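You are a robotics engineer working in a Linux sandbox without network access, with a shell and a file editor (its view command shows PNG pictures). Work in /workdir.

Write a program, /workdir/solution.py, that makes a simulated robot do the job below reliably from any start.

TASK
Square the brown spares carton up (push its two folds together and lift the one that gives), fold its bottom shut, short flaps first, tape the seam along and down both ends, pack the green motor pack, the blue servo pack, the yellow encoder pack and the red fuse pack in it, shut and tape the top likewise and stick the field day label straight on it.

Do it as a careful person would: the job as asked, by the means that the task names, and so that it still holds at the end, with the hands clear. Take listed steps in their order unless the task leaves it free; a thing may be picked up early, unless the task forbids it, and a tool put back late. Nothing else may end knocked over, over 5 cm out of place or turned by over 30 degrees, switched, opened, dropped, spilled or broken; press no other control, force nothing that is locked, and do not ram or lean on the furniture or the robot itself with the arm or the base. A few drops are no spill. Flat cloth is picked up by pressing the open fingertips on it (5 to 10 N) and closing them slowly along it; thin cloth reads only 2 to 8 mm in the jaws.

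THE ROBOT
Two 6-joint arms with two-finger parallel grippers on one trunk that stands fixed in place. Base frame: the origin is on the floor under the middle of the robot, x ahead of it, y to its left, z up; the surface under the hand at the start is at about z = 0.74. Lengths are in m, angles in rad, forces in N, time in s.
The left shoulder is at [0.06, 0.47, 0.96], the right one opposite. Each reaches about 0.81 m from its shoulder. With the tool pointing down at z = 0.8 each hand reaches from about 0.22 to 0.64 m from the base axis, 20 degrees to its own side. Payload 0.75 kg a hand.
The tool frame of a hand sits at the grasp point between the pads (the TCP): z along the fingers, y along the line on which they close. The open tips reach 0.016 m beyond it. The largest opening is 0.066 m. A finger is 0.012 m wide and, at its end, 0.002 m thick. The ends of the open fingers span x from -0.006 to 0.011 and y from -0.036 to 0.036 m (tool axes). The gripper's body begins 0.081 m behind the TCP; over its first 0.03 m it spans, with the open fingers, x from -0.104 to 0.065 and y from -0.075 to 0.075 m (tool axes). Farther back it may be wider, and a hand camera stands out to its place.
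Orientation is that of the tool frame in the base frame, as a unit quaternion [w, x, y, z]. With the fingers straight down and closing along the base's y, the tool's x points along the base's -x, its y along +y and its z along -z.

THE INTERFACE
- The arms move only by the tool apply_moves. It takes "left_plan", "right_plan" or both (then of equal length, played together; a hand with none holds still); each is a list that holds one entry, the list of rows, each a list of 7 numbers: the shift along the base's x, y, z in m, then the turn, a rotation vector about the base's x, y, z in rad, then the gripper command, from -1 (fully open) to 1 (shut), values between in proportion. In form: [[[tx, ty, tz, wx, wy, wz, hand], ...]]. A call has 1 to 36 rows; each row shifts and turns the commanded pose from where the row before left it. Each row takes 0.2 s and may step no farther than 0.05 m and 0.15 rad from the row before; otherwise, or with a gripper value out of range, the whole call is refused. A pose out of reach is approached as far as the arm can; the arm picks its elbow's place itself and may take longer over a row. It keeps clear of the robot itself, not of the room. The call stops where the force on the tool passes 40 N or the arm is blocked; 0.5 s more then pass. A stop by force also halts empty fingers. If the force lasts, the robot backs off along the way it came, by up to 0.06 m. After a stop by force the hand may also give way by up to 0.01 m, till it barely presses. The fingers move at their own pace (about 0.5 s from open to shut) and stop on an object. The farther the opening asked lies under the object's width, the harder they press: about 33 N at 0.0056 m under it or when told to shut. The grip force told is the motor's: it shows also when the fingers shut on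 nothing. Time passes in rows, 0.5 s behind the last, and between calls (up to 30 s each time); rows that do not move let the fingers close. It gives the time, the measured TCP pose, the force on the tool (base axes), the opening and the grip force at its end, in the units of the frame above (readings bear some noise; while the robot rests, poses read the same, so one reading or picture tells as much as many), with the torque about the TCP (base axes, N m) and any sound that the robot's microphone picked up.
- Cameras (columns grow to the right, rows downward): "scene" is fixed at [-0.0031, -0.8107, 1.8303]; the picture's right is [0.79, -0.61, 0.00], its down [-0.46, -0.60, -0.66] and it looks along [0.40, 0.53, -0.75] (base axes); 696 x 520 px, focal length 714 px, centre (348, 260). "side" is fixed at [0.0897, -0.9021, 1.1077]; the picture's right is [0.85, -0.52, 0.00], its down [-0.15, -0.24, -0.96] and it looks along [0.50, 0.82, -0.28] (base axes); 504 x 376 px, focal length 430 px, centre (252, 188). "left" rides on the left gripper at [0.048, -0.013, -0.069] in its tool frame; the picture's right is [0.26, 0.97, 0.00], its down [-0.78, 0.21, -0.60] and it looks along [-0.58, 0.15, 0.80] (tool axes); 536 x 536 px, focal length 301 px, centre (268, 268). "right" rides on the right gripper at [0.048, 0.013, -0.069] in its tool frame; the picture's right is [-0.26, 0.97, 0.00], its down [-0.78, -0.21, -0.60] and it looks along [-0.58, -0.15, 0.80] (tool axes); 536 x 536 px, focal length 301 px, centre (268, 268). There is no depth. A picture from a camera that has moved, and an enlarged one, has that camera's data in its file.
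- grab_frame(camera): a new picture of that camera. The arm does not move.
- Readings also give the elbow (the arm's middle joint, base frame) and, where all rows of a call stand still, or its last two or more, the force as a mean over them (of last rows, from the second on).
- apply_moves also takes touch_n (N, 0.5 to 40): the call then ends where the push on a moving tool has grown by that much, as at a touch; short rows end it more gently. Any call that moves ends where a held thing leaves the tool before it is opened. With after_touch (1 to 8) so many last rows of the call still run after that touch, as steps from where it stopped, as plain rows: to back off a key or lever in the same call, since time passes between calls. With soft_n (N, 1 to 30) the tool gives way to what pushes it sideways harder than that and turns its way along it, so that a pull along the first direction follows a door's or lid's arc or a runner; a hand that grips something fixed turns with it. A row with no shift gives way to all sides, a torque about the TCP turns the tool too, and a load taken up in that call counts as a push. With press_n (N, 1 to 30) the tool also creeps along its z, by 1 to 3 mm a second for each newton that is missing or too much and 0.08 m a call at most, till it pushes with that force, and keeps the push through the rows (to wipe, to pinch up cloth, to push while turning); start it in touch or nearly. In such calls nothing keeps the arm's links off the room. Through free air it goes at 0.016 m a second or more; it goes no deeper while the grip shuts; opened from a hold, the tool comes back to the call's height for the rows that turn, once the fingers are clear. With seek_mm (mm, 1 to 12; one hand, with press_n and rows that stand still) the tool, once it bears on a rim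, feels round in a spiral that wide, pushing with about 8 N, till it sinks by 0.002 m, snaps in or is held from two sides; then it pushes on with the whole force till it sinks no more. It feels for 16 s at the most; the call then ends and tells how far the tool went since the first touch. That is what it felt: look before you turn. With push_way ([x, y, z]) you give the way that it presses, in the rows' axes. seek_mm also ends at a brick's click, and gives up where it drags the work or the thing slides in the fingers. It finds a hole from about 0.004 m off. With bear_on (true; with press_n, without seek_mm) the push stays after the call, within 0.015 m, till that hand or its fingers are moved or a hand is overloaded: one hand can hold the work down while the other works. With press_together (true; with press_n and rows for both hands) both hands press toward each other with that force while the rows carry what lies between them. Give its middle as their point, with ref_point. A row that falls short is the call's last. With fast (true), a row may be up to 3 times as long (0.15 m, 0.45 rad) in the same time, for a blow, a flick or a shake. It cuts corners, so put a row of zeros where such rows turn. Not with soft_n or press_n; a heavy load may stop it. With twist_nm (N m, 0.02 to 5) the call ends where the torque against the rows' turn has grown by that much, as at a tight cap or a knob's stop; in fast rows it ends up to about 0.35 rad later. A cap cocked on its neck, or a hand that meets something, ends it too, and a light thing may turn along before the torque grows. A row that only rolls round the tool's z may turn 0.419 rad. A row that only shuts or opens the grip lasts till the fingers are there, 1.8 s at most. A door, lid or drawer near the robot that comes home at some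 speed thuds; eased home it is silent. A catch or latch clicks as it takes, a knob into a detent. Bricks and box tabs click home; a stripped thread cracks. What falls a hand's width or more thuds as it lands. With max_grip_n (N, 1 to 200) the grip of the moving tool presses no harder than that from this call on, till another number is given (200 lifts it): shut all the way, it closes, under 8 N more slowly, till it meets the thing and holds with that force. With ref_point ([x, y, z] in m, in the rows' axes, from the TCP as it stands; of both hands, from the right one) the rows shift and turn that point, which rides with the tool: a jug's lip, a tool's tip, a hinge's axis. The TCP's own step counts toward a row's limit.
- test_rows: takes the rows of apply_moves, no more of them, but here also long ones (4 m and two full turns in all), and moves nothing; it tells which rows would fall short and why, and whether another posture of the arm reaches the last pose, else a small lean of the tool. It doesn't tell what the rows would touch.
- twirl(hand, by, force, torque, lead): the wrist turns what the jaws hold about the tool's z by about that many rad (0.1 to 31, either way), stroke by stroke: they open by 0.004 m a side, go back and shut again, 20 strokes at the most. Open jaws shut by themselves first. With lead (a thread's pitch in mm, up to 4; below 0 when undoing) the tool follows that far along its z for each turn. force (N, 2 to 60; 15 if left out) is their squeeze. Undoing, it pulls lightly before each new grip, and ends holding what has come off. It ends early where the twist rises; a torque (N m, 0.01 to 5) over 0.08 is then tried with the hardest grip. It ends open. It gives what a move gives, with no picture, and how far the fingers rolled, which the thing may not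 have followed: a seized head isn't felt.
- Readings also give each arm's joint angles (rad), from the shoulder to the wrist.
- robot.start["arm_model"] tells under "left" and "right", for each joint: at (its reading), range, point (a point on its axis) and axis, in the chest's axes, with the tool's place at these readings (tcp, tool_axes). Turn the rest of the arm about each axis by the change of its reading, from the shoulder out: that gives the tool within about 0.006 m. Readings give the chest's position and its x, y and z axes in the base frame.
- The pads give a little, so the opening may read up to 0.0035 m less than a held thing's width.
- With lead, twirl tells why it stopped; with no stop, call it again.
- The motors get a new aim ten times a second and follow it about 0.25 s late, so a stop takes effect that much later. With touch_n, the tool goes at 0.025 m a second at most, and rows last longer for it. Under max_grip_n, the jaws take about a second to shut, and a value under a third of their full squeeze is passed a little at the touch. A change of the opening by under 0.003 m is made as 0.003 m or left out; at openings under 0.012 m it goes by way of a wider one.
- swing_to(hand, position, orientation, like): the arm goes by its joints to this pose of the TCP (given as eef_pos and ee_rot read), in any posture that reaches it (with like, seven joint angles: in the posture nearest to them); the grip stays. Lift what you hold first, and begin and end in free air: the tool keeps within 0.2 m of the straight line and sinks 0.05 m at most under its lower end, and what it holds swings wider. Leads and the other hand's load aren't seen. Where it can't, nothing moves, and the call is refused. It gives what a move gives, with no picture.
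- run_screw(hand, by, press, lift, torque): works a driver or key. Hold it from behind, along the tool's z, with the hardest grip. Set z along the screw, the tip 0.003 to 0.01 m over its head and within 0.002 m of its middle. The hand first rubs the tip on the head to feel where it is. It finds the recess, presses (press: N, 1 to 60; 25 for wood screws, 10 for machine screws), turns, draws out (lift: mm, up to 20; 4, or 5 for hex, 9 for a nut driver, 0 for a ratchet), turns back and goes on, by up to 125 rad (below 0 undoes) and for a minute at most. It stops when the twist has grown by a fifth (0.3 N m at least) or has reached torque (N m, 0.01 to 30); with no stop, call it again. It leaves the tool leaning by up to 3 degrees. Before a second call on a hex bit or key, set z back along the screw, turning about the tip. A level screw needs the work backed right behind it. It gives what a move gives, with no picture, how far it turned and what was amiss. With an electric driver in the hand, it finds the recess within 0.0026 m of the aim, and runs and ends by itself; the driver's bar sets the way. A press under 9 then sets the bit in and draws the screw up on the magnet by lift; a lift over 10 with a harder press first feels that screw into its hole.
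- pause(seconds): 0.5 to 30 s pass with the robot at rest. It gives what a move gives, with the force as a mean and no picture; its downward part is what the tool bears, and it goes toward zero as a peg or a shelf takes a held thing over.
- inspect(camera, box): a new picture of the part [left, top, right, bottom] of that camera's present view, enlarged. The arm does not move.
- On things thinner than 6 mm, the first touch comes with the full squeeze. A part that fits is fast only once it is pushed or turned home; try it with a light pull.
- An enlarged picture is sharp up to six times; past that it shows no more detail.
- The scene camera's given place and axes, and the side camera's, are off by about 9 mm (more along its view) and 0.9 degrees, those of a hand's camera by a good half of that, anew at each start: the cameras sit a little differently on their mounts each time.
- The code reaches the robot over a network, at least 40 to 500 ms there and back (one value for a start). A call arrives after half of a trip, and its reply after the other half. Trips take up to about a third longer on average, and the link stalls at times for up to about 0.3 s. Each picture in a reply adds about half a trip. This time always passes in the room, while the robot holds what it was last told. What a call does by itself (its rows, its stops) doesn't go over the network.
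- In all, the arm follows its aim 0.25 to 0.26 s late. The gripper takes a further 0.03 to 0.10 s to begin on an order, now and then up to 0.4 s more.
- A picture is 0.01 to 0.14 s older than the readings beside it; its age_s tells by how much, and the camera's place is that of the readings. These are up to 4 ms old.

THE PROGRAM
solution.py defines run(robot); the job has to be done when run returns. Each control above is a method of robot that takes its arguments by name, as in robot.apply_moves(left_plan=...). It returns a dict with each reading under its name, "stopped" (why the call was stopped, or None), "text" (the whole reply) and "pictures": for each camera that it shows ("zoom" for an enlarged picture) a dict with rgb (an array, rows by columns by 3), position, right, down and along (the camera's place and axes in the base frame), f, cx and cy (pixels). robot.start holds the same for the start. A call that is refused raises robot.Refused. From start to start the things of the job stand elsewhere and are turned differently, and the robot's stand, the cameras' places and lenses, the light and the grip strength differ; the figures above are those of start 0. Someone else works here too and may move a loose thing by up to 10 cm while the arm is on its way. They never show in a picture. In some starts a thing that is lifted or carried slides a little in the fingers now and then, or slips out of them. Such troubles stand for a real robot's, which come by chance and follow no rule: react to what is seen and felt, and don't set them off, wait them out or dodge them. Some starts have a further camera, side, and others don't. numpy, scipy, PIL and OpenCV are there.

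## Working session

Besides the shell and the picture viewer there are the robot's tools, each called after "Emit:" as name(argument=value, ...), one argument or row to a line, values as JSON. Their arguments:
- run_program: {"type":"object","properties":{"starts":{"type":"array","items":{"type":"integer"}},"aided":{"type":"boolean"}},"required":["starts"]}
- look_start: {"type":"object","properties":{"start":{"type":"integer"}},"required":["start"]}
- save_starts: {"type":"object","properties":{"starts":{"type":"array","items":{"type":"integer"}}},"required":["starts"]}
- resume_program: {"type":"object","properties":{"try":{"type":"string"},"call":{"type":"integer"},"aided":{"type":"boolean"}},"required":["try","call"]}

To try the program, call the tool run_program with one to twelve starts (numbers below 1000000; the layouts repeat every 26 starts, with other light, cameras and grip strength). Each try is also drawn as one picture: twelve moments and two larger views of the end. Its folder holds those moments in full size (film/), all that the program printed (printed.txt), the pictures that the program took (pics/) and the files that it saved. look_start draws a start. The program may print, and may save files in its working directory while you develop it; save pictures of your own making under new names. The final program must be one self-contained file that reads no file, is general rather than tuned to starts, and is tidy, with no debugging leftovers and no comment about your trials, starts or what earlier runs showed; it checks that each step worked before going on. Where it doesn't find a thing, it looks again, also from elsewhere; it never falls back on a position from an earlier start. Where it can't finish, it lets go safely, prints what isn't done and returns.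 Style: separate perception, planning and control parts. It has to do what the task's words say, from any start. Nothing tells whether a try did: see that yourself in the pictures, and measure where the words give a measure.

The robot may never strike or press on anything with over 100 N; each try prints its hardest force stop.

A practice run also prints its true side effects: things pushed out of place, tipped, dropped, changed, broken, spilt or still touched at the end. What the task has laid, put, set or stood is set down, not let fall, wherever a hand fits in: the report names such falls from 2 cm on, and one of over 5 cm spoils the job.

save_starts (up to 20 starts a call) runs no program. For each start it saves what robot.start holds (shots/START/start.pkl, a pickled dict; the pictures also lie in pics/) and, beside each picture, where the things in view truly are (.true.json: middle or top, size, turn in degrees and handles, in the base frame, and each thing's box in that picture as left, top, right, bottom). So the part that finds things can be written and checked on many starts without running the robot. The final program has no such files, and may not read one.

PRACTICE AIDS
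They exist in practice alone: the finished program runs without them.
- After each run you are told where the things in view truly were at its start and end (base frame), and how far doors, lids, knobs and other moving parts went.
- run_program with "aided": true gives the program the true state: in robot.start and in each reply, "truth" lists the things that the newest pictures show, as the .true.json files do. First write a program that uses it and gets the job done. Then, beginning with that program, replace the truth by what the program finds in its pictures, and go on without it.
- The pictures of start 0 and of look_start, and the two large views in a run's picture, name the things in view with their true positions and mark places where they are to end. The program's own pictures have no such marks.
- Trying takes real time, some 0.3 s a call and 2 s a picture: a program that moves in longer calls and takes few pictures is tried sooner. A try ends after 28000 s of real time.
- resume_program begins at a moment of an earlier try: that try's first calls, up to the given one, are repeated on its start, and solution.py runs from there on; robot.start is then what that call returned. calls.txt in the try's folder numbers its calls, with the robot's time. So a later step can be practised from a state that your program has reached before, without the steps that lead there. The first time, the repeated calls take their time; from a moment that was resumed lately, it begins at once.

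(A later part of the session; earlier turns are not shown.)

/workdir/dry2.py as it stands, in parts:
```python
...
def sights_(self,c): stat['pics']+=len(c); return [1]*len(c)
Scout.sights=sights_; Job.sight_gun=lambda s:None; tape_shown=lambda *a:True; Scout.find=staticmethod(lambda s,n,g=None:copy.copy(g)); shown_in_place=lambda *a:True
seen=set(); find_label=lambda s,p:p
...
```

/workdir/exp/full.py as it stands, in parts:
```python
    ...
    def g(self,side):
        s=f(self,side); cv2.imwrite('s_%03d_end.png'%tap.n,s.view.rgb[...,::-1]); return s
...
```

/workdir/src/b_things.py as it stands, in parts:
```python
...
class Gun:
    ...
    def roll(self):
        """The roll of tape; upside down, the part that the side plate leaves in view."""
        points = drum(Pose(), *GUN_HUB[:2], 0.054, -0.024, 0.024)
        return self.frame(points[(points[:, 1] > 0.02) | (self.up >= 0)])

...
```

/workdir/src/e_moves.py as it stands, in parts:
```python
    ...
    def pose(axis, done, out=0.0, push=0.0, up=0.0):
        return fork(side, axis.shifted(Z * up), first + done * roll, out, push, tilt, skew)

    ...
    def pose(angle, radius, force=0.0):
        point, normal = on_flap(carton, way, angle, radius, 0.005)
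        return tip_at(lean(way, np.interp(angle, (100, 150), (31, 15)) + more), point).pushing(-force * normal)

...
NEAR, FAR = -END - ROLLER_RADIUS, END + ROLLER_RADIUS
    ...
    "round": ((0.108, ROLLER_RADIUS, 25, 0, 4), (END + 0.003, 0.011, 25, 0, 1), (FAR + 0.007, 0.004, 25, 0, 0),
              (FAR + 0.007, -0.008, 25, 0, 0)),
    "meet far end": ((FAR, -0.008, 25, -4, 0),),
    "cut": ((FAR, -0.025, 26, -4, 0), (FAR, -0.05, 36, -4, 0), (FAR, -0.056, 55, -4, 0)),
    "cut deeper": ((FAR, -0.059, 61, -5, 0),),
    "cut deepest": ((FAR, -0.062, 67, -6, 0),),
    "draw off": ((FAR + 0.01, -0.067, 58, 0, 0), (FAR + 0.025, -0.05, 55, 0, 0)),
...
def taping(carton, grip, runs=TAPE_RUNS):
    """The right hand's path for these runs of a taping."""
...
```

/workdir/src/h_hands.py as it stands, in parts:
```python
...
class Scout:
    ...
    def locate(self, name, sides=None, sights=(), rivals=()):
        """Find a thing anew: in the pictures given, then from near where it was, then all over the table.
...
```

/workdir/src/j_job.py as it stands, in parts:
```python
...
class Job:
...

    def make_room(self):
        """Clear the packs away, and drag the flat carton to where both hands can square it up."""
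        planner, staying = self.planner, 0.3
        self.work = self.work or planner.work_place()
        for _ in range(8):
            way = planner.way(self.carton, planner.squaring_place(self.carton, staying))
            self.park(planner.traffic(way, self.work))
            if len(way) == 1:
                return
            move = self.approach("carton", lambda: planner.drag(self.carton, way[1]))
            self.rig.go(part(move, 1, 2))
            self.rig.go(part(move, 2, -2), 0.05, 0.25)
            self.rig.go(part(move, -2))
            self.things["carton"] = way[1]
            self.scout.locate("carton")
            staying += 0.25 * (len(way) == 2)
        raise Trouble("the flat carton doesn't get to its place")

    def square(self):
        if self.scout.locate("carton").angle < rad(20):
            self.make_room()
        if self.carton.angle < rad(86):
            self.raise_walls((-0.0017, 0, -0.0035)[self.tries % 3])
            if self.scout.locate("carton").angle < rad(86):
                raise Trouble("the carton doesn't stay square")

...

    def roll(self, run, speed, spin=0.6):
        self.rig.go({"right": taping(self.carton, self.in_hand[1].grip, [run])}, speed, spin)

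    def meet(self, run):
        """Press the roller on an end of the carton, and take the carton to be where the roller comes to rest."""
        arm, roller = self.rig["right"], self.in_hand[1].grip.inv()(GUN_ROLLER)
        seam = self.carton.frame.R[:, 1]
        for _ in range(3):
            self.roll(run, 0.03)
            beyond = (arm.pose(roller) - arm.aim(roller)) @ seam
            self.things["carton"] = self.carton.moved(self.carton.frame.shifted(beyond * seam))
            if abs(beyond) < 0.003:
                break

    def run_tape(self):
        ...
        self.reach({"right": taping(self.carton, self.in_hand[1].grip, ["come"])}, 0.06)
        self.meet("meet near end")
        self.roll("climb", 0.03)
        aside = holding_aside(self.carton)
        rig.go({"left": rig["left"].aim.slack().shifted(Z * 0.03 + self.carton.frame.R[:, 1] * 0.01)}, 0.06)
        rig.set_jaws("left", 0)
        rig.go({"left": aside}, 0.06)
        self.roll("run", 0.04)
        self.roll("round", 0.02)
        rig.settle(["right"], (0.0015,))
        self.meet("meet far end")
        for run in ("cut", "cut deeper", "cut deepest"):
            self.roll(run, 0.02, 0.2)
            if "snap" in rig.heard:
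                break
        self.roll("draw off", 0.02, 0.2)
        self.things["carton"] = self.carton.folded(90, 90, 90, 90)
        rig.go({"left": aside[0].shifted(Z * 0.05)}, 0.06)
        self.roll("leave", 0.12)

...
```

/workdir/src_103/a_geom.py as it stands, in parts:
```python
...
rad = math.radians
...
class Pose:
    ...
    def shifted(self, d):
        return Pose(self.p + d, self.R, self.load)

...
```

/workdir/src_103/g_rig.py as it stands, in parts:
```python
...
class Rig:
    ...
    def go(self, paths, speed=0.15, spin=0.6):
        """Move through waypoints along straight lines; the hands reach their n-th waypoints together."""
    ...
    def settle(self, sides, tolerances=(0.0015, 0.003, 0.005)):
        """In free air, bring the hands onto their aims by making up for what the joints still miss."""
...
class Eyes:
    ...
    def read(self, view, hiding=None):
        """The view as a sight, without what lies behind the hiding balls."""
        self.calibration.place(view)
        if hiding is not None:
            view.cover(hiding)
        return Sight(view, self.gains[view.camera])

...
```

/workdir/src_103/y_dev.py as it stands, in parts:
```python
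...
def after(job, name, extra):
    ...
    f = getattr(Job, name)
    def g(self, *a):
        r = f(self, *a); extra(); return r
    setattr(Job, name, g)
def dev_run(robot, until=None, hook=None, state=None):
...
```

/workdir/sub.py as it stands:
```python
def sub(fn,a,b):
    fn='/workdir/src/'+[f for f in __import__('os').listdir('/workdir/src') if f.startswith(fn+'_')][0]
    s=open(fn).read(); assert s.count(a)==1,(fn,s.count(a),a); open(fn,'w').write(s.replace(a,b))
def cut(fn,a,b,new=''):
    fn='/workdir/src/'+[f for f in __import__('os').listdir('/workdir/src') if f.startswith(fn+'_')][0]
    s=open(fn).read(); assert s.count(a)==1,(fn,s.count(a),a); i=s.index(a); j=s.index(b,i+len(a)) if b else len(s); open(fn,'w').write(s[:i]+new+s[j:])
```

```bash
cd /workdir; cat > /tmp/ed.py <<'E'
from sub import *
sub('e','''              (FAR + 0.007, -0.008, 25, 0, 0)),
    "meet far end": ((FAR, -0.008, 25, -4, 0),),
    "cut": ((FAR, -0.025, 26, -4, 0), (FAR, -0.05, 36, -4, 0), (FAR, -0.056, 55, -4, 0)),
    "cut deeper": ((FAR, -0.059, 61, -5, 0),),
    "cut deepest": ((FAR, -0.062, 67, -6, 0),),''','''              (FAR + 0.007, -0.011, 25, 0, 0)),
    "meet far end": ((FAR, -0.011, 25, -4, 1),),
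    "cut": ((FAR, -0.025, 26, -4, 1), (FAR, -0.05, 36, -4, 1), (FAR, -0.056, 55, -4, 1)),
    "cut deeper": ((FAR, -0.059, 61, -5, 1),),
    "cut deepest": ((FAR, -0.062, 67, -6, 1),),''')
sub('j','''    def roll(self, run, speed, spin=0.6):
        self.rig.go({"right": taping(self.carton, self.in_hand[1].grip, [run])}, speed, spin)

    def meet(self, run):
''','''    def roll(self, run, speed, spin=0.6, lower=0.0):
        path = taping(self.carton, self.in_hand[1].grip, [run])
        self.rig.go({"right": [pose.shifted(-Z * lower) for pose in path]}, speed, spin)

    def meet(self, run, lower=0.0):
''')
sub('j','            self.roll(run, 0.03)\n','            self.roll(run, 0.03, lower=lower)\n')
sub('j','''        self.roll("round", 0.02)
        rig.settle(["right"], (0.0015,))
        self.meet("meet far end")
        for run in ("cut", "cut deeper", "cut deepest"):
            self.roll(run, 0.02, 0.2)
            if "snap" in rig.heard:
                break
        self.roll("draw off", 0.02, 0.2)
''','''        sunk = float(np.clip(rig["right"].aim.p[2] - rig["right"].pose.p[2] - 0.004, 0, 0.008))
        self.roll("round", 0.02, lower=sunk)
        rig.settle(["right"], (0.0015,))
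        self.meet("meet far end", sunk)
        for run in ("cut", "cut deeper", "cut deepest"):
            self.roll(run, 0.02, 0.2, sunk)
            if "snap" in rig.heard:
                break
        self.roll("draw off", 0.02, 0.2, sunk)
''')
sub('y','''    def g(self, *a):
        r = f(self, *a); extra(); return r''','''    def g(self, *a, **k):
        r = f(self, *a, **k); extra(); return r''')
E
PYTHONPATH=. python3 /tmp/ed.py; sed -i 's/n\[0\]>5/n[0]>9/' exp/full.py; sed -i 's/Scout.find=staticmethod(lambda s,n,g=None:copy.copy(g))/Scout.find=staticmethod(lambda s,n,g=None,*a:copy.copy(g))/' dry2.py; grep -n "def shifted" -A4 src/a_geom.py; cat mk.sh; head -5 lib.py; cat > exp/sq.py <<'E'
exec(open('/workdir/exp/full.py').read().split('def run')[0])
def run(robot):
    try: dev_run(robot, until=4, hook=hook)
    except SystemExit: pass
E
./mk.sh exp/sq.py; timeout 100 python3 dry2.py 5 | cut -c1-250
```

```text
99:    def shifted(self, d):
100-        return Pose(self.p + d, self.R, self.load)
101-
102-    def pushing(self, force, point=None):
103-        arm = np.zeros(3) if point is None else point - self.p
#!/bin/bash
# mk.sh exp/file.py : dev build
cd /workdir; cat src/[a-x]_*.py src/y_dev.py $1 > solution.py; python3 -m py_compile solution.py
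import glob,re
for f in sorted(glob.glob('/workdir/src/[a-y]_*.py')): exec(open(f).read())
def gridded(im,hx,hy,step,every=0.01,c=(0,0)):
    im=im.copy()
    for x in np.arange(math.ceil((c[0]-hx)/every)*every,c[0]+hx,every):
5 ok 1070 123 (-0.006, ['fold', 'bend']) (np.float64(0.27), ['tape', 'run_tape']) lrllr!r!llr!r!ll cpu29
```

```bash
cd /workdir; cat > /tmp/ed.py <<'E'
from sub import *
sub('j','''    def make_room(self):
        """Clear the packs away, and drag the flat carton to where both hands can square it up."""
        planner, staying = self.planner, 0.3
''','''    def make_room(self, staying=0.3):
        """Clear the packs away, and drag the flat carton to where both hands can square it up."""
        planner = self.planner
''')
sub('j','''        if self.scout.locate("carton").angle < rad(20):
            self.make_room()
''','''        if self.scout.locate("carton").angle < rad(20):
            self.make_room(0.8)
''')
E
PYTHONPATH=. python3 /tmp/ed.py; ./mk.sh exp/sq.py
```

```text
(no output)
```

Emit:
run_program(
  starts=[31,29,44,47],
  aided=true,
)

```text
start 31: the program ran to its end; ended at 456 s after 248 calls; force stops 0; side effects: none; picture: runs/108_start31/film.png
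truly, at the start (base frame, m): brown spares carton middle [0.435, -0.276, 0.742], turned -90.0 degrees; green motor pack middle [0.366, -0.109, 0.76], turned -2.0 degrees; brown spares carton inside top [0.39, -0.276, 0.818], turned -90.0 degrees; blue servo pack middle [0.394, -0.002, 0.757], turned 76.0 degrees; yellow encoder pack middle [0.46, 0.115, 0.759], turned 63.0 degrees; red fuse pack middle [0.351, 0.148, 0.752], turned 47.0 degrees; field day label middle [0.635, -0.144, 0.815], turned -86.0 degrees; brown spares carton left bottom flap middle [0.35, -0.241, 0.748], turned to 0.0 degrees (shut 90.0, open 0.0); brown spares carton front bottom flap middle [0.346, -0.276, 0.742], turned to 0.0 degrees (shut 90.0, open 0.0); brown spares carton left wall middle [0.435, -0.241, 0.748], turned to 2.0 degrees (shut 90.0, open 0.0); brown spares carton back bottom flap middle [0.346, -0.426, 0.751], turned to 0.0 degrees (shut 90.0, open 0.0); brown spares carton back wall middle [0.434, -0.426, 0.751], turned to 178.0 degrees (shut 90.0, open 0.0); brown spares carton right bottom flap middle [0.35, -0.461, 0.744], turned to -0.0 degrees (shut 90.0, open 0.0); brown spares carton left top flap middle [0.52, -0.241, 0.748], turned to 0.0 degrees (shut 90.0, open 0.0); brown spares carton front top flap middle [0.523, -0.276, 0.742], turned to 0.0 degrees (shut 90.0, open 0.0); brown spares carton right wall middle [0.434, -0.461, 0.744], turned to 2.0 degrees (shut 90.0, open 0.0)
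truly, at the end (base frame, m): brown spares carton middle [0.346, -0.176, 0.866], turned -54.0 degrees; green motor pack middle [0.36, 0.38, 0.76], turned -17.0 degrees; brown spares carton inside top [0.408, -0.131, 0.911], turned -54.0 degrees; blue servo pack middle [0.56, 0.34, 0.757], turned 166.0 degrees; yellow encoder pack middle [0.34, 0.182, 0.759], turned 133.0 degrees; red fuse pack middle [0.36, 0.282, 0.752], turned -32.0 degrees; field day label middle [0.635, -0.144, 0.815], turned -86.0 degrees; brown spares carton left bottom flap middle [0.344, -0.043, 0.951], turned to 0.1 degrees (shut 90.0, open 0.0); brown spares carton front bottom flap middle [0.346, -0.176, 0.955], turned to 0.2 degrees (shut 90.0, open 0.0); brown spares carton left wall middle [0.344, -0.043, 0.866], turned to 87.4 degrees (shut 90.0, open 0.0); brown spares carton back bottom flap middle [0.474, -0.091, 0.955], turned to 0.0 degrees (shut 90.0, open 0.0); brown spares carton right bottom flap middle [0.476, -0.224, 0.951], turned to -0.0 degrees (shut 90.0, open 0.0); brown spares carton back wall middle [0.474, -0.091, 0.866], turned to 92.6 degrees (shut 90.0, open 0.0); brown spares carton left top flap middle [0.344, -0.043, 0.782], turned to 0.0 degrees (shut 90.0, open 0.0); brown spares carton right wall middle [0.476, -0.223, 0.866], turned to 87.4 degrees (shut 90.0, open 0.0); brown spares carton back top flap middle [0.473, -0.091, 0.778], turned to 0.5 degrees (shut 90.0, open 0.0)
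truly, parts that move: brown spares carton left bottom flap turns from 90 (shut) to 0 (open) degrees: 0 at the start, 0 to 0.1 on the way, 0.1 at the end; brown spares carton front bottom flap turns from 90 (shut) to 0 (open) degrees: 0 at the start, 0 to 0.3 on the way, 0.2 at the end; brown spares carton left wall turns from 90 (shut) to 0 (open) degrees: 2 at the start, 2 to 135 on the way, 87.4 at the end; brown spares carton back bottom flap turns from 90 (shut) to 0 (open) degrees: 0 at the start, 0 to 0 on the way, 0 at the end; brown spares carton back wall turns from 90 (shut) to 0 (open) degrees: 178 at the start, 45 to 178 on the way, 92.6 at the end; brown spares carton right bottom flap turns from 90 (shut) to 0 (open) degrees: -0 at the start, -0 to -0 on the way, -0 at the end; brown spares carton left top flap turns from 90 (shut) to 0 (open) degrees: 0 at the start, -0.1 to 0 on the way, 0 at the end; brown spares carton front top flap turns from 90 (shut) to 0 (open) degrees: 0 at the start, 0 to 0.5 on the way, 0.4 at the end
Trouble in squaring the carton up: the fold doesn't give.
until 248 454.9

start 29: the program ran to its end; ended at 434 s after 272 calls; force stops 0; side effects: none; picture: runs/108_start29/film.png
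truly, at the start (base frame, m): green motor pack middle [0.454, -0.068, 0.76], turned 173.0 degrees; brown spares carton inside top [0.472, -0.227, 0.818], turned -111.0 degrees; blue servo pack middle [0.48, 0.024, 0.757], turned -17.0 degrees; yellow encoder pack middle [0.357, 0.157, 0.759], turned 136.0 degrees; red fuse pack middle [0.363, 0.006, 0.752], turned -160.0 degrees; field day label middle [0.576, 0.003, 0.815], turned -75.0 degrees; brown spares carton back bottom flap middle [0.377, -0.351, 0.751], turned to 0.0 degrees (shut 90.0, open 0.0); brown spares carton right bottom flap middle [0.368, -0.385, 0.744], turned to -0.0 degrees (shut 90.0, open 0.0); brown spares carton back wall middle [0.46, -0.383, 0.751], turned to 178.0 degrees (shut 90.0, open 0.0); brown spares carton front bottom flap middle [0.431, -0.211, 0.742], turned to 0.0 degrees (shut 90.0, open 0.0); brown spares carton right wall middle [0.447, -0.416, 0.744], turned to 2.0 degrees (shut 90.0, open 0.0); brown spares carton left bottom flap middle [0.447, -0.18, 0.748], turned to 0.0 degrees (shut 90.0, open 0.0); brown spares carton left wall middle [0.526, -0.21, 0.748], turned to 2.0 degrees (shut 90.0, open 0.0); brown spares carton back top flap middle [0.543, -0.415, 0.751], turned to 0.0 degrees (shut 90.0, open 0.0); brown spares carton right top flap middle [0.527, -0.446, 0.744], turned to -0.0 degrees (shut 90.0, open 0.0); brown spares carton front top flap middle [0.597, -0.275, 0.742], turned to 0.0 degrees (shut 90.0, open 0.0)
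truly, at the end (base frame, m): brown spares carton middle [0.323, -0.2, 0.866], turned -59.0 degrees; green motor pack middle [0.328, 0.281, 0.76], turned 99.0 degrees; brown spares carton inside top [0.389, -0.161, 0.911], turned -59.0 degrees; blue servo pack middle [0.471, 0.102, 0.757], turned -42.0 degrees; yellow encoder pack middle [0.412, 0.198, 0.759], turned 142.0 degrees; red fuse pack middle [0.45, 0.3, 0.752], turned 157.0 degrees; field day label middle [0.576, 0.003, 0.815], turned -75.0 degrees; brown spares carton left bottom flap middle [0.334, -0.068, 0.951], turned to 0.2 degrees (shut 90.0, open 0.0); brown spares carton front bottom flap middle [0.324, -0.2, 0.955], turned to 0.5 degrees (shut 90.0, open 0.0); brown spares carton left wall middle [0.334, -0.068, 0.866], turned to 87.5 degrees (shut 90.0, open 0.0); brown spares carton right bottom flap middle [0.448, -0.26, 0.951], turned to -0.0 degrees (shut 90.0, open 0.0); brown spares carton back bottom flap middle [0.459, -0.128, 0.955], turned to 0.0 degrees (shut 90.0, open 0.0); brown spares carton back wall middle [0.459, -0.128, 0.866], turned to 92.5 degrees (shut 90.0, open 0.0); brown spares carton left top flap middle [0.334, -0.068, 0.782], turned to 0.0 degrees (shut 90.0, open 0.0); brown spares carton right wall middle [0.448, -0.26, 0.866], turned to 87.5 degrees (shut 90.0, open 0.0); brown spares carton back top flap middle [0.458, -0.128, 0.778], turned to 1.2 degrees (shut 90.0, open 0.0)
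truly, parts that move: brown spares carton back bottom flap turns from 90 (shut) to 0 (open) degrees: 0 at the start, 0 to 0 on the way, 0 at the end; brown spares carton right bottom flap turns from 90 (shut) to 0 (open) degrees: -0 at the start, -0 to -0 on the way, -0 at the end; brown spares carton back wall turns from 90 (shut) to 0 (open) degrees: 178 at the start, 45 to 178 on the way, 92.5 at the end; brown spares carton front bottom flap turns from 90 (shut) to 0 (open) degrees: 0 at the start, -0.1 to 0.5 on the way, 0.5 at the end; brown spares carton right wall turns from 90 (shut) to 0 (open) degrees: 2 at the start, 2 to 135 on the way, 87.5 at the end; brown spares carton left bottom flap turns from 90 (shut) to 0 (open) degrees: 0 at the start, 0 to 0.5 on the way, 0.2 at the end; brown spares carton left wall turns from 90 (shut) to 0 (open) degrees: 2 at the start, 2 to 135 on the way, 87.5 at the end; brown spares carton back top flap turns from 90 (shut) to 0 (open) degrees: 0 at the start, 0 to 1.3 on the way, 1.2 at the end
Trouble in squaring the carton up: the fold doesn't give.
until 272 433.3

start 44: the program ran to its end; ended at 328 s after 200 calls; force stops 0; side effects: none; picture: runs/108_start44/film.png
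truly, at the start (base frame, m): brown spares carton middle [0.379, -0.094, 0.742], turned -84.0 degrees; green motor pack middle [0.364, 0.105, 0.76], turned 169.0 degrees; brown spares carton inside top [0.334, -0.099, 0.818], turned -84.0 degrees; blue servo pack middle [0.509, 0.184, 0.757], turned -130.0 degrees; yellow encoder pack middle [0.51, 0.274, 0.759], turned -127.0 degrees; red fuse pack middle [0.364, 0.221, 0.752], turned 95.0 degrees; field day label middle [0.625, 0.145, 0.815], turned -60.0 degrees; brown spares carton back wall middle [0.394, -0.243, 0.751], turned to 178.0 degrees (shut 90.0, open 0.0); brown spares carton back bottom flap middle [0.305, -0.252, 0.751], turned to 0.0 degrees (shut 90.0, open 0.0); brown spares carton left wall middle [0.375, -0.059, 0.748], turned to 2.0 degrees (shut 90.0, open 0.0); brown spares carton back top flap middle [0.482, -0.235, 0.751], turned to 0.0 degrees (shut 90.0, open 0.0); brown spares carton right wall middle [0.397, -0.279, 0.744], turned to 2.0 degrees (shut 90.0, open 0.0); brown spares carton front bottom flap middle [0.29, -0.103, 0.742], turned to 0.0 degrees (shut 90.0, open 0.0); brown spares carton front top flap middle [0.467, -0.085, 0.742], turned to 0.0 degrees (shut 90.0, open 0.0); brown spares carton left bottom flap middle [0.291, -0.068, 0.748], turned to 0.0 degrees (shut 90.0, open 0.0); brown spares carton right bottom flap middle [0.313, -0.287, 0.744], turned to -0.0 degrees (shut 90.0, open 0.0)
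truly, at the end (base frame, m): brown spares carton middle [0.321, -0.203, 0.866], turned -59.0 degrees; green motor pack middle [0.366, 0.458, 0.76], turned 178.0 degrees; brown spares carton inside top [0.387, -0.163, 0.911], turned -59.0 degrees; blue servo pack middle [0.344, 0.321, 0.757], turned -163.0 degrees; yellow encoder pack middle [0.448, 0.361, 0.759], turned 164.0 degrees; red fuse pack middle [0.364, 0.221, 0.752], turned 95.0 degrees; field day label middle [0.625, 0.145, 0.815], turned -60.0 degrees; brown spares carton left bottom flap middle [0.332, -0.072, 0.951], turned to 0.1 degrees (shut 90.0, open 0.0); brown spares carton front bottom flap middle [0.321, -0.203, 0.955], turned to 0.1 degrees (shut 90.0, open 0.0); brown spares carton left wall middle [0.332, -0.072, 0.866], turned to 85.8 degrees (shut 90.0, open 0.0); brown spares carton right bottom flap middle [0.448, -0.263, 0.951], turned to 0.0 degrees (shut 90.0, open 0.0); brown spares carton back bottom flap middle [0.458, -0.133, 0.955], turned to 0.1 degrees (shut 90.0, open 0.0); brown spares carton back wall middle [0.458, -0.132, 0.866], turned to 94.2 degrees (shut 90.0, open 0.0); brown spares carton left top flap middle [0.332, -0.072, 0.782], turned to 0.1 degrees (shut 90.0, open 0.0); brown spares carton right wall middle [0.448, -0.263, 0.866], turned to 85.8 degrees (shut 90.0, open 0.0); brown spares carton front top flap middle [0.321, -0.203, 0.778], turned to 0.1 degrees (shut 90.0, open 0.0)
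truly, parts that move: brown spares carton back wall turns from 90 (shut) to 0 (open) degrees: 178 at the start, 45 to 178 on the way, 94.2 at the end; brown spares carton back bottom flap turns from 90 (shut) to 0 (open) degrees: 0 at the start, 0 to 0.1 on the way, 0.1 at the end; brown spares carton left wall turns from 90 (shut) to 0 (open) degrees: 2 at the start, 2 to 135 on the way, 85.8 at the end; brown spares carton back top flap turns from 90 (shut) to 0 (open) degrees: 0 at the start, 0 to 0.5 on the way, 0.3 at the end; brown spares carton right wall turns from 90 (shut) to 0 (open) degrees: 2 at the start, 2 to 135 on the way, 85.8 at the end; brown spares carton front bottom flap turns from 90 (shut) to 0 (open) degrees: 0 at the start, 0 to 0.1 on the way, 0.1 at the end; brown spares carton front top flap turns from 90 (shut) to 0 (open) degrees: 0 at the start, 0 to 0.1 on the way, 0.1 at the end; brown spares carton left bottom flap turns from 90 (shut) to 0 (open) degrees: 0 at the start, 0 to 0.1 on the way, 0.1 at the end
Trouble in squaring the carton up: the fold doesn't give.
until 200 327.3

start 47: the program ran to its end; ended at 418 s after 208 calls; force stops 0; side effects: none; picture: runs/108_start47/film.png
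truly, at the start (base frame, m): brown spares carton middle [0.428, -0.251, 0.742], turned -80.0 degrees; green motor pack middle [0.353, 0.039, 0.76], turned -168.0 degrees; brown spares carton inside top [0.384, -0.259, 0.818], turned -80.0 degrees; blue servo pack middle [0.427, -0.064, 0.757], turned -66.0 degrees; yellow encoder pack middle [0.493, 0.034, 0.759], turned -35.0 degrees; red fuse pack middle [0.356, 0.156, 0.752], turned 141.0 degrees; field day label middle [0.623, -0.036, 0.815], turned -61.0 degrees; brown spares carton left wall middle [0.422, -0.217, 0.748], turned to 2.0 degrees (shut 90.0, open 0.0); brown spares carton left bottom flap middle [0.338, -0.232, 0.748], turned to 0.0 degrees (shut 90.0, open 0.0); brown spares carton front bottom flap middle [0.341, -0.267, 0.742], turned to 0.0 degrees (shut 90.0, open 0.0); brown spares carton back wall middle [0.455, -0.398, 0.751], turned to 178.0 degrees (shut 90.0, open 0.0); brown spares carton back bottom flap middle [0.368, -0.415, 0.751], turned to 0.0 degrees (shut 90.0, open 0.0); brown spares carton left top flap middle [0.505, -0.201, 0.748], turned to 0.0 degrees (shut 90.0, open 0.0); brown spares carton front top flap middle [0.515, -0.235, 0.742], turned to 0.0 degrees (shut 90.0, open 0.0); brown spares carton back top flap middle [0.543, -0.382, 0.751], turned to 0.0 degrees (shut 90.0, open 0.0); brown spares carton right wall middle [0.462, -0.433, 0.744], turned to 2.0 degrees (shut 90.0, open 0.0)
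truly, at the end (base frame, m): brown spares carton middle [0.346, -0.179, 0.866], turned -54.0 degrees; green motor pack middle [0.359, 0.32, 0.76], turned -25.0 degrees; brown spares carton inside top [0.408, -0.133, 0.911], turned -54.0 degrees; blue servo pack middle [0.417, 0.403, 0.757], turned 170.0 degrees; yellow encoder pack middle [0.502, 0.28, 0.759], turned -22.0 degrees; red fuse pack middle [0.436, 0.202, 0.752], turned 145.0 degrees; field day label middle [0.623, -0.036, 0.815], turned -61.0 degrees; brown spares carton left bottom flap middle [0.343, -0.044, 0.951], turned to 0.0 degrees (shut 90.0, open 0.0); brown spares carton front bottom flap middle [0.346, -0.178, 0.955], turned to 0.4 degrees (shut 90.0, open 0.0); brown spares carton left wall middle [0.343, -0.044, 0.866], turned to 88.4 degrees (shut 90.0, open 0.0); brown spares carton right bottom flap middle [0.475, -0.225, 0.951], turned to 0.0 degrees (shut 90.0, open 0.0); brown spares carton back bottom flap middle [0.472, -0.091, 0.955], turned to 0.0 degrees (shut 90.0, open 0.0); brown spares carton back wall middle [0.472, -0.091, 0.866], turned to 91.6 degrees (shut 90.0, open 0.0); brown spares carton left top flap middle [0.343, -0.044, 0.782], turned to 0.0 degrees (shut 90.0, open 0.0); brown spares carton right wall middle [0.475, -0.225, 0.866], turned to 88.4 degrees (shut 90.0, open 0.0); brown spares carton front top flap middle [0.346, -0.179, 0.778], turned to 0.1 degrees (shut 90.0, open 0.0)
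truly, parts that move: brown spares carton left wall turns from 90 (shut) to 0 (open) degrees: 2 at the start, 2 to 135 on the way, 88.4 at the end; brown spares carton left bottom flap turns from 90 (shut) to 0 (open) degrees: 0 at the start, 0 to 0 on the way, 0 at the end; brown spares carton front bottom flap turns from 90 (shut) to 0 (open) degrees: 0 at the start, 0 to 0.4 on the way, 0.4 at the end; brown spares carton back wall turns from 90 (shut) to 0 (open) degrees: 178 at the start, 45 to 178 on the way, 91.6 at the end; brown spares carton back bottom flap turns from 90 (shut) to 0 (open) degrees: 0 at the start, 0 to 0 on the way, 0 at the end; brown spares carton left top flap turns from 90 (shut) to 0 (open) degrees: 0 at the start, 0 to 0 on the way, 0 at the end; brown spares carton front top flap turns from 90 (shut) to 0 (open) degrees: 0 at the start, 0 to 0.1 on the way, 0.1 at the end; brown spares carton back top flap turns from 90 (shut) to 0 (open) degrees: 0 at the start, 0 to 0.7 on the way, 0.7 at the end
until 208 416.2
```

```bash
cd /workdir; for s in 31 29 44 47; do echo == $s; awk '/STEP 2/{f=1} /STEP 3/{f=0} f' runs/108_start$s/log.txt | grep "raise_walls\|^#\|press_top" | grep -v "begin\|stays\|pause\|grab_" | cut -c1-200 | sed 's/apply//; s/attempt\/square\/raise_walls//; s/square\/raise_walls\/push/push/; s/square\/raise_walls//; s/raise_walls\/reach//; s/ t=[0-9.]*//' | head -24; done
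```

```text
== 31
# STEP 2 squaring the carton up 149
# find_sleeve  sleeve(0.430 -0.166 -92.6) 4 0.2s TRUE in [0.386, -0.162, 0.818] y-93.0 tNone bb=0 bw=178 fb=0 ft=0 lb=0 lt=0 lw=2 rb=0 rw=2
161  [('l', 3), ('r', 3)]  |l p[ 0.441 -0.023  0.771] e[1 1 3] f[-4  4  1] g0 |r p[ 0.422 -0.46   0.768] e[ 2 -2  0] f[-2  1  2] g0
162  [('l', 3), ('r', 3)]  |l p[ 0.441 -0.023  0.756] e[2 1 3] f[-4  3  4] g0 |r p[ 0.421 -0.459  0.756] e[ 1 -1  4] f[-8  0 15] g0
163  [('l', 1)]  |l p[ 0.44  -0.022  0.758] e[ 1  2 -1] f[ 5 -5 -3] g0
164  [('l', 2), ('r', 2)] /reach |l p[ 0.437 -0.039  0.764] e[-1  1  4] f[-5  5  2] g0 |r p[ 0.42  -0.45   0.761] e[0 1 0] f[ 2  0 -4] g0
165  [('l', 1)] /settle |l p[ 0.438 -0.04   0.759] e[ 0  0 -1] f[-5  5  2] g0
166  [('l', 2)]  |l p[ 0.438 -0.04   0.756] e[-1  1  1] f[-4  5 15] g0
167  [('r', 4)]  |r p[ 0.42  -0.429  0.761] e[-1 -1  0] f[ 3 -3  0] g0
168  [('l', 1), ('r', 1)] push |l p[ 0.439 -0.04   0.756] e[0 0 1] f[-6  9  4] g0 |r p[ 0.419 -0.43   0.761] e[-2  0  0] f[-1 -4  0] g0
169  [('l', 25), ('r', 25)] push |l p[ 0.453 -0.031  0.756] e[14 10  1] f[ 0 10 10] g0 |r p[ 0.424 -0.409  0.836] e[ 2 -1  4] f[  0 -12  -1] g0
170  [('l', 13), ('r', 13)] push |l p[ 0.453 -0.031  0.757] e[14  9  1] f[ 4 -1 10] g0 |r p[ 0.423 -0.43   0.761] e[ 2 -1  1] f[-2  0  1] g0
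# TROUBLE the fold doesn't give
# find_sleeve  sleeve(0.438 -0.132 -97.2) 4 0.1s TRUE in [0.394, -0.126, 0.818] y-97.0 tNone bb=0 bw=178 fb=0 ft=0 lb=0 lt=0 lw=2 rb=0 rw=2
# find_pack yellow block(0.484 0.260 152.1) h0.038 0.2s 
# find_pack yellow block(0.342 0.179 133.1) h0.038 0.2s 
203  [('l', 3), ('r', 3)]  |l p[0.459 0.008 0.769] e[ 1 -1  2] f[-4  4  1] g0 |r p[ 0.405 -0.424  0.769] e[ 1 -2  1] f[-3  0  2] g0
204  [('l', 3), ('r', 3)]  |l p[0.46  0.009 0.756] e[2 0 4] f[-8  6  8] g0 |r p[ 0.404 -0.425  0.756] e[ 0 -2  3] f[-8 -2 19] g0
205  [('l', 1)]  |l p[0.459 0.01  0.756] e[ 1  1 -4] f[ 5 -4 -4] g0
206  [('l', 2), ('r', 2)] /reach |l p[ 0.454 -0.009  0.763] e[-2 -2  2] f[-5  4  2] g0 |r p[ 0.403 -0.414  0.761] e[-2  2 -1] f[ 2 -1 -4] g0
207  [('l', 1), ('r', 1)] /settle |l p[ 0.459 -0.006  0.76 ] e[3 1 0] f[-6  4  2] g0 |r p[ 0.406 -0.418  0.763] e[ 2 -2  1] f[ 1  0 -2] g0
208  [('l', 2)]  |l p[ 0.458 -0.006  0.756] e[2 2 0] f[-3  4 13] g0
209  [('r', 4)]  |r p[ 0.407 -0.393  0.764] e[0 0 2] f[ 3 -4  0] g0
210  [('l', 1), ('r', 1)] push |l p[ 0.459 -0.005  0.756] e[3 2 0] f[-3  6  5] g0 |r p[ 0.407 -0.392  0.764] e[0 0 2] f[ 2 -4 -3] g0
== 29
# STEP 2 squaring the carton up 174
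# find_sleeve  sleeve(0.405 -0.204 -77.1) 2 0.1s TRUE in [0.372, -0.209, 0.818] y-77.0 tNone bb=0 bw=178 fb=0 ft=0 lb=0 lt=0 lw=2 rb=0 rw=2
186  [('l', 3), ('r', 3)]  |l p[ 0.377 -0.065  0.77 ] e[1 0 3] f[-2  3  1] g0 |r p[ 0.475 -0.49   0.768] e[ 2 -1  1] f[-4  1  2] g0
187  [('l', 3), ('r', 3)]  |l p[ 0.378 -0.064  0.753] e[2 1 1] f[-1  3  4] g0 |r p[ 0.473 -0.49   0.752] e[ 1 -1  0] f[-4  0  6] g0
188  [('l', 1)]  |l p[ 0.379 -0.066  0.757] e[ 3 -1  0] f[ 0  1 -1] g0
189  [('l', 2), ('r', 2)] /reach |l p[ 0.38  -0.082  0.76 ] e[ 1 -2  3] f[-3  3  2] g0 |r p[ 0.471 -0.48   0.755] e[ 0  2 -2] f[ 4 -2 -3] g0
190  [('l', 1), ('r', 1)] /settle |l p[ 0.379 -0.079  0.756] e[ 0  1 -2] f[ 1 -1  1] g0 |r p[ 0.469 -0.48   0.757] e[-2  1  0] f[ 1  0 -2] g0
191  [('l', 2)]  |l p[ 0.38  -0.078  0.753] e[0 2 0] f[-1  5 11] g0
192  [('r', 4)]  |r p[ 0.464 -0.459  0.757] e[-2  0  0] f[ 5 -3 -3] g0
193  [('l', 1), ('r', 1)] push |l p[ 0.381 -0.079  0.755] e[2 2 1] f[-4  8  3] g0 |r p[ 0.463 -0.46   0.758] e[-3 -1  1] f[ 2 -5  0] g0
194  [('l', 25), ('r', 25)] push |l p[ 0.398 -0.069  0.753] e[18 11  0] f[-2 13 11] g0 |r p[ 0.459 -0.443  0.832] e[-2 -6  3] f[  6 -14   0] g0
195  [('l', 13), ('r', 13)] push |l p[ 0.397 -0.071  0.754] e[17 10  1] f[ 3  2 12] g0 |r p[ 0.467 -0.459  0.758] e[1 0 1] f[-2  1  2] g0
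# TROUBLE the fold doesn't give
# find_sleeve  sleeve(0.407 -0.177 -81.0) 2 0.2s TRUE in [0.374, -0.18, 0.818] y-81.0 tNone bb=0 bw=178 fb=0 ft=0 lb=0 lt=0 lw=2 rb=0 rw=2
# find_sleeve  sleeve(0.388 -0.187 -81.4) 2 0.1s TRUE in [0.356, -0.19, 0.818] y-81.0 tNone bb=0 bw=178 fb=0 ft=0 lb=0 lt=0 lw=2 rb=0 rw=2
226  [('l', 3), ('r', 3)]  |l p[ 0.37  -0.046  0.769] e[1 0 2] f[-3  3  3] g0 |r p[ 0.434 -0.48   0.768] e[ 0 -4  1] f[-3  1  1] g0
227  [('l', 3), ('r', 3)]  |l p[ 0.369 -0.047  0.754] e[0 0 1] f[-4  6  6] g0 |r p[ 0.434 -0.479  0.753] e[ 0 -3  0] f[-5  0  8] g0
228  [('l', 1)]  |l p[ 0.369 -0.046  0.755] e[ 0  0 -3] f[ 2 -2 -3] g0
229  [('l', 2), ('r', 2)] /reach |l p[ 0.371 -0.062  0.759] e[-1  0  1] f[-3  3  2] g0 |r p[ 0.432 -0.469  0.756] e[-1  0 -3] f[ 4 -2 -3] g0
230  [('r', 1)] /settle |r p[ 0.433 -0.47   0.761] e[ 0 -1  1] f[ 4  0 -2] g0
231  [('l', 2)]  |l p[ 0.37  -0.061  0.753] e[-2  1 -1] f[-2  4 10] g0
232  [('r', 4)]  |r p[ 0.428 -0.447  0.761] e[-2  0  2] f[ 5 -4 -4] g0
233  [('l', 1), ('r', 1)] push |l p[ 0.373 -0.06   0.754] e[2 2 1] f[-4  9  1] g0 |r p[ 0.427 -0.447  0.762] e[-2 -1  2] f[ 3 -6 -1] g0
234  [('l', 25), ('r', 25)] push |l p[ 0.385 -0.053  0.754] e[14  9  0] f[ 0 11  7] g0 |r p[ 0.421 -0.417  0.836] e[-5  8  5] f[ 5 -9  1] g0
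== 44
# STEP 2 squaring the carton up 113
# find_sleeve  sleeve(0.405 -0.090 -96.1) 2 0.2s TRUE in [0.364, -0.085, 0.818] y-96.0 tNone bb=0 bw=178 fb=0 ft=0 lb=0 lt=0 lw=2 rb=0 rw=2
125  [('l', 3), ('r', 3)]  |l p[0.425 0.053 0.769] e[2 1 1] f[-3  3  2] g0 |r p[ 0.377 -0.381  0.768] e[1 0 0] f[0 0 2] g0
126  [('l', 3), ('r', 3)]  |l p[0.424 0.053 0.753] e[2 2 0] f[-7  8  9] g0 |r p[ 0.376 -0.382  0.751] e[ 0 -1 -1] f[0 1 2] g0
127  [('l', 1)]  |l p[0.422 0.053 0.754] e[ 0  2 -3] f[ 0 -2 -2] g0
128  [('l', 2), ('r', 2)] /reach |l p[0.421 0.035 0.758] e[1 0 2] f[-3  2  3] g0 |r p[ 0.375 -0.374  0.756] e[-1  0  0] f[ 2 -1 -4] g0
129  [('l', 1), ('r', 1)] /settle |l p[0.421 0.035 0.757] e[1 0 0] f[0 0 2] g0 |r p[ 0.379 -0.374  0.757] e[3 0 2] f[-2  0  1] g0
130  [('r', 1)] /settle |r p[ 0.375 -0.373  0.755] e[-2  1 -1] f[0 0 1] g0
131  [('l', 2)]  |l p[0.419 0.036 0.752] e[-1  1  0] f[-4  7 15] g0
132  [('r', 4)]  |r p[ 0.381 -0.353  0.754] e[ 2 -2 -1] f[-1 -4  2] g0
133  [('l', 1), ('r', 1)] push |l p[0.421 0.036 0.753] e[1 1 0] f[-3  5  3] g0 |r p[ 0.38  -0.352  0.755] e[ 1  1 -1] f[ 0 -4  0] g0
134  [('l', 25), ('r', 25)] push |l p[0.43  0.043 0.752] e[10  8  0] f[ 1 11 10] g0 |r p[ 0.384 -0.334  0.829] e[ 2 -3  2] f[ -2 -15  -1] g0
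135  [('l', 13), ('r', 13)] push |l p[0.431 0.043 0.752] e[10  8 -1] f[ 5  0 11] g0 |r p[ 0.38  -0.352  0.754] e[ 1  1 -1] f[ 1 -1  1] g0
# TROUBLE the fold doesn't give
# find_sleeve  sleeve(0.409 -0.060 -100.7) 2 0.2s TRUE in [0.368, -0.052, 0.818] y-101.0 tNone bb=0 bw=178 fb=0 ft=0 lb=0 lt=0 lw=2 rb=0 rw=2
154  [('l', 3), ('r', 3)]  |l p[0.439 0.081 0.77 ] e[1 1 3] f[-4  2  2] g0 |r p[ 0.358 -0.348  0.768] e[1 0 1] f[-2 -1  2] g0
155  [('l', 3), ('r', 3)]  |l p[0.438 0.082 0.752] e[0 3 0] f[-4  4  6] g0 |r p[ 0.356 -0.35   0.751] e[-1 -2 -2] f[-3 -1  4] g0
156  [('l', 1)]  |l p[0.439 0.08  0.754] e[ 1  1 -2] f[ 0  0 -3] g0
157  [('l', 2), ('r', 2)] /reach |l p[0.435 0.062 0.756] e[ 0 -1  0] f[-2  3  1] g0 |r p[ 0.36  -0.341  0.758] e[2 0 1] f[ 0  0 -3] g0
158  [('r', 1)] /settle |r p[ 0.355 -0.34   0.757] e[-3  0  0] f[0 0 2] g0
159  [('l', 2)]  |l p[0.434 0.063 0.752] e[-1  0  1] f[-1  1  9] g0
160  [('r', 4)]  |r p[ 0.363 -0.322  0.757] e[ 1 -4  0] f[-4 -4  2] g0
161  [('l', 1), ('r', 1)] push |l p[0.434 0.063 0.753] e[0 0 1] f[-3  5  2] g0 |r p[ 0.36  -0.321  0.757] e[-2  1  0] f[ 1 -2 -2] g0
162  [('l', 25), ('r', 25)] push |l p[0.441 0.07  0.752] e[7 7 0] f[4 7 8] g0 |r p[ 0.365 -0.29   0.832] e[ 0 10  3] f[-1 -6 -3] g0
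== 47
# STEP 2 squaring the carton up 150
# find_sleeve  sleeve(0.415 -0.165 -80.4) 2 0.1s TRUE in [0.371, -0.171, 0.818] y-80.0 tNone bb=0 bw=178 fb=0 ft=0 lb=0 lt=0 lw=2 rb=0 rw=2
162  [('l', 3), ('r', 3)]  |l p[ 0.393 -0.023  0.77 ] e[0 1 3] f[-3  3  2] g0 |r p[ 0.464 -0.456  0.768] e[-2 -3  1] f[-4  0  1] g0
163  [('l', 3), ('r', 3)]  |l p[ 0.392 -0.023  0.752] e[-2  2  0] f[-3  5  6] g0 |r p[ 0.464 -0.456  0.754] e[-2 -3  2] f[-9  1 13] g0
164  [('l', 1)]  |l p[ 0.393 -0.024  0.754] e[ 0  0 -2] f[ 1 -1 -3] g0
165  [('l', 2), ('r', 2)] /reach |l p[ 0.394 -0.041  0.759] e[-2 -1  3] f[-3  2  2] g0 |r p[ 0.464 -0.444  0.756] e[-1  2 -3] f[ 4 -2 -3] g0
166  [('l', 1), ('r', 1)] /settle |l p[ 0.395 -0.04   0.755] e[-1  0 -2] f[-4  4  2] g0 |r p[ 0.462 -0.447  0.76 ] e[-3 -1  1] f[ 2  0 -3] g0
167  [('r', 1)] /settle |r p[ 0.469 -0.447  0.761] e[ 4 -2  2] f[-3  1  2] g0
168  [('l', 2)]  |l p[ 0.396 -0.04   0.753] e[0 0 1] f[ 0  0 10] g0
169  [('r', 4)]  |r p[ 0.463 -0.429  0.759] e[ 2 -6  0] f[ 5 -6  0] g0
170  [('l', 1), ('r', 1)] push |l p[ 0.396 -0.04   0.753] e[0 0 1] f[-2  3  1] g0 |r p[ 0.464 -0.428  0.761] e[2 0 2] f[-4 -1  2] g0
171  [('l', 25), ('r', 25)] push |l p[ 0.409 -0.033  0.753] e[13  8  0] f[0 9 8] g0 |r p[ 0.457 -0.4    0.836] e[-2  7  6] f[ 4 -9  0] g0
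172  [('l', 18), ('r', 18)] push |l p[ 0.408 -0.033  0.752] e[12  7  0] f[ 0  6 12] g0 |r p[ 0.437 -0.275  0.911] e[1 2 4] f[-1 -3  0] g0
173  [('r', 4)] /press_top_fold |r p[ 0.437 -0.276  0.91 ] e[1 1 1] f[ 4  0 18] g0
174  [('l', 8)]  |l p[0.371 0.099 0.89 ] e[-1 -2 -3] f[ 3 -2 -1] g0
175  [('r', 11)]  |r p[ 0.421 -0.178  0.868] e[ 2 -3  1] f[-6 -7 18] g0
177  [('r', 21)]  |r p[ 0.439 -0.283  0.989] e[ 2 -1  1] f[ 1  0 -3] g0
# find_sleeve  sleeve(0.413 -0.162 -82.1) 94 0.2s TRUE in [0.369, -0.165, 0.818] y-82.0 tNone bb=0 bt=0 bw=88 lb=0 lt=0 lw=91 rb=0 rt=0 rw=91
```

```bash
cd /workdir; cat runs/105_*/printed.txt runs/106_*/printed.txt | cut -c1-220; for s in 31 29 44 47; do grep "^# find_sleeve\|^# find_carton" runs/108_start$s/log.txt | tail -2 | cut -c1-200; done
```

```text
above -0.004 F 26 tilt 40 h 4.1 (0.404 -0.186 -90.1) wall 2.0 e[-23. -13.   4.] f17 2.0 e[-23. -14.   4.] f18 2.0
above -0.002 F 18 tilt 15 h 5.3 (0.411 -0.154 -94.9) wall 2.0 e[-12.  -1.   3.] f12 2.0 e[-12.  -1.   2.] f11 2.0
above -0.002 F 26 tilt 40 h 5.9 (0.413 -0.144 -96.5) wall 2.0 e[-20. -14.   7.] f16 4.1 e[-22. -13.   9.] f16 11.0
above -0.004 F 26 tilt 15 h 1.7 (0.417 -0.110 -101.0) wall 2.0 e[-18.   1.   5.] f15 2.0 e[-18.   3.   4.] f15 2.0
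above 0 F 26 tilt 40 h 7.2 (0.426 -0.098 -102.7) wall 2.0 e[-40. -15.  15.] f1 2.0 e[-38. -20.  13.] f1 2.0
trouble stopped in row 3 (right hand): the force on the tool passed its limit at 40 N (the readings are from after the stop); the commanded pose is now the measured one
above -0.004 F 26 0.7 0 h 4.7 3.2 [-1  0  0] (0.404 -0.184 -89.9) wall 2.0 l[-8 17  1] r[-8 -9  4] f25 2.0 l[-8 19  2] r[-7 -7  5] f24 2.0
above -0.002 F 26 0.7 0 h 4.8 5.8 [ 0 -1  0] (0.410 -0.155 -94.5) wall 2.0 l[-10  12  -1] r[ -9 -10   5] f25 3.5 l[-10  12  -1] r[-10  -7   7] f23 10.5
trouble stopped in row 1 (left hand): the arm was blocked; the commanded pose is now the measured one
above 0.002 F 26 0.7 0 h 8.8 10.4 [0 3 1] (0.420 -0.105 -99.8) wall 2.0 l[ 54 -40   9] r[-42 -15  13] f0 2.0 l[ 54 -40  10] r[-41 -20  11] f2 2.0
above -0.006 F 26 0.7 0 h 1.0 1.4 [-1 -2  0] (0.396 -0.154 -90.1) wall 2.0 l[-7 16  2] r[ -8 -10   4] f26 2.0 l[-8 17  2] r[-7 -9  5] f26 2.0
above -0.001 F 20 0.7 0 h 6.5 7.5 [0 0 1] (0.402 -0.122 -94.9) wall 2.0 l[-7 10  3] r[-7 -4  7] f19 4.8 l[-7 11  3] r[-7 -4  5] f17 10.5
above -0.003 F 20 0.7 0.002 h 5.1 5.1 [1 4 1] (0.404 -0.093 -99.2) wall 2.0 l[-6  6  1] r[-6  4  9] f20 5.3 l[-5  6  2] r[-7  0  6] f18 10.8
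above 0.001 F 20 0.7 0 h 8.1 9.5 [-1  1  1] (0.407 -0.084 -101.2) wall 2.0 l[ 40 -26   8] r[-30  -9  13] f1 2.0 l[ 41 -26   9] r[-29 -12  10] f2 2.0
# find_carton  carton(0.413 -0.136 37.9) inv [0. 0. 0. 0.] 0.1s TRUE in [0.408, -0.131, 0.911] y-54.0 tNone bb=0 bt=0 bw=92 fb=0 lb=0 lt=0 lw=87 rb=0 rw=87
# find_sleeve  sleeve(0.443 -0.130 -64.5) 90 0.1s TRUE in [0.408, -0.131, 0.911] y-54.0 tNone bb=0 bt=0 bw=92 fb=0 lb=0 lt=0 lw=87 rb=0 rw=87
# find_carton  carton(0.383 -0.166 30.6) inv [0. 0. 0. 0.] 0.1s TRUE in [0.389, -0.161, 0.911] y-59.0 tNone bb=0 bt=1 bw=92 fb=0 lb=0 lt=0 lw=87 rb=0 rw=87
# find_sleeve  sleeve(0.414 -0.161 -69.3) 88 0.1s TRUE in [0.389, -0.161, 0.911] y-59.0 tNone bb=0 bt=1 bw=92 fb=0 lb=0 lt=0 lw=87 rb=0 rw=87
# find_carton  carton(0.389 -0.167 32.7) inv [0. 0. 0. 0.] 0.1s TRUE in [0.387, -0.163, 0.911] y-59.0 tNone bb=0 bw=94 fb=0 ft=0 lb=0 lt=0 lw=85 rb=0 rw=85
# find_sleeve  sleeve(0.418 -0.164 -69.2) 88 0.1s TRUE in [0.387, -0.163, 0.911] y-59.0 tNone bb=0 bw=94 fb=0 ft=0 lb=0 lt=0 lw=85 rb=0 rw=85
# find_carton  carton(0.412 -0.139 36.1) inv [0. 0. 0. 0.] 0.1s TRUE in [0.408, -0.133, 0.911] y-54.0 tNone bb=0 bw=91 fb=0 ft=0 lb=0 lt=0 lw=88 rb=0 rw=88
# find_sleeve  sleeve(0.443 -0.129 -64.2) 87 0.1s TRUE in [0.408, -0.133, 0.911] y-54.0 tNone bb=0 bw=91 fb=0 ft=0 lb=0 lt=0 lw=88 rb=0 rw=88
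```

```bash
cd /workdir; for d in runs/09[5-9]_* runs/10[0-48]_*; do if grep -q "STEP 3" $d/log.txt 2>/dev/null; then echo -n "$d: "; awk '/STEP 3/{f=1} /STEP 4/{f=0} f' $d/log.txt | grep "stand/g/carry\|stand/carry" | sed -n '1,2p' | sed -E 's/.*\|l [^e]*e\[ *(-?[0-9]+) +(-?[0-9]+) +(-?[0-9]+)\].*\|r [^e]*e\[ *(-?[0-9]+) +(-?[0-9]+) +(-?[0-9]+)\].*/(\3 \6)/' | tr '\n' ' ';  awk '/^# STEP/{s=$3} /lw=|rw=/{if(match($0,/[lr]w=[0-9]+/)){v[s]=substr($0,RSTART+3,RLENGTH-3)}} END{for(i=2;i<=15;i++) if(i in v) printf "%d:%s ", i, v[i]; print ""}' $d/log.txt; fi; done
```

```text
runs/095_start10: (6 1) (0 3) 2:91 3:85 4:92 
runs/095_start11: (3 1) (-1 2) 2:91 3:89 4:88 5:87 6:87 7:87 8:87 9:87 10:87 11:87 12:87 
runs/095_start12: (1 2) (1 0) 2:91 3:86 4:89 5:87 6:87 7:87 8:87 9:87 10:87 11:87 12:87 13:87 14:87 
runs/095_start13: (6 0) (2 3) 2:91 3:86 4:92 
runs/095_start14: (4 2) (4 2) 2:91 3:87 4:87 
runs/095_start15: (1 0) (4 1) 2:91 3:87 4:89 5:87 6:87 7:87 8:87 9:87 10:87 11:87 12:87 
runs/095_start16: (4 1) (5 2) 2:91 3:88 4:88 
runs/095_start17: (3 -1) (2 2) 2:91 3:88 4:87 5:87 
runs/095_start8: (-1 -1) (-1 -2) 2:91 3:72 4:72 
runs/102_start18: (5 1) (2 1) 2:91 3:87 4:90 5:90 
runs/102_start19: (6 0) (1 2) 2:91 3:87 4:89 5:87 
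runs/102_start20: (2 0) (-1 1) 2:91 3:86 4:91 5:87 6:87 7:87 8:87 9:87 10:87 
runs/102_start21: (3 0) (0 2) 2:91 3:87 4:91 5:87 6:87 7:87 8:87 9:87 10:87 
runs/102_start22: (3 0) (1 3) 2:91 3:85 4:91 5:91 6:91 7:91 8:91 9:91 10:91 11:91 12:91 13:91 14:91 
runs/102_start23: (5 0) (2 -1) 2:91 3:88 4:87 5:87 
runs/102_start24: (3 1) (2 1) 2:91 3:87 4:91 5:91 6:91 7:91 8:91 9:91 10:91 11:91 12:91 13:91 14:91 
runs/102_start25: (6 -1) (0 2) 2:91 3:87 4:91 5:87 6:87 7:87 8:87 9:87 10:87 
runs/102_start34: (-1 -1) (2 -4) 2:91 3:86 4:92 5:92 6:92 7:92 8:92 9:92 10:92 
runs/104_start27: (1 1) (1 -1) 2:91 3:89 4:90 5:87 6:87 7:87 
runs/104_start42: (6 -1) (0 -2) 2:91 3:88 4:89 5:87 6:87 7:87 
runs/104_start44: (1 1) (10 0) 2:92 3:43 4:43 
runs/104_start47: (1 -1) (6 -1) 2:91 3:90 4:64 
runs/104_start49: (7 -1) (2 0) 2:91 3:84 4:87 5:87 6:87 7:87 8:87 9:87 10:87 11:87 12:87 13:87 14:87 
runs/104_start51: (6 -3) (7 -3) 2:91 3:91 4:52 
runs/108_start29: (5 -1) (-3 -1) 2:91 3:87 
runs/108_start31: (2 -2) (-4 -1) 2:91 3:87 
runs/108_start44: (3 1) (-2 -2) 2:91 3:85 
runs/108_start47: (2 -1) (-4 0) 2:91 3:88 
```

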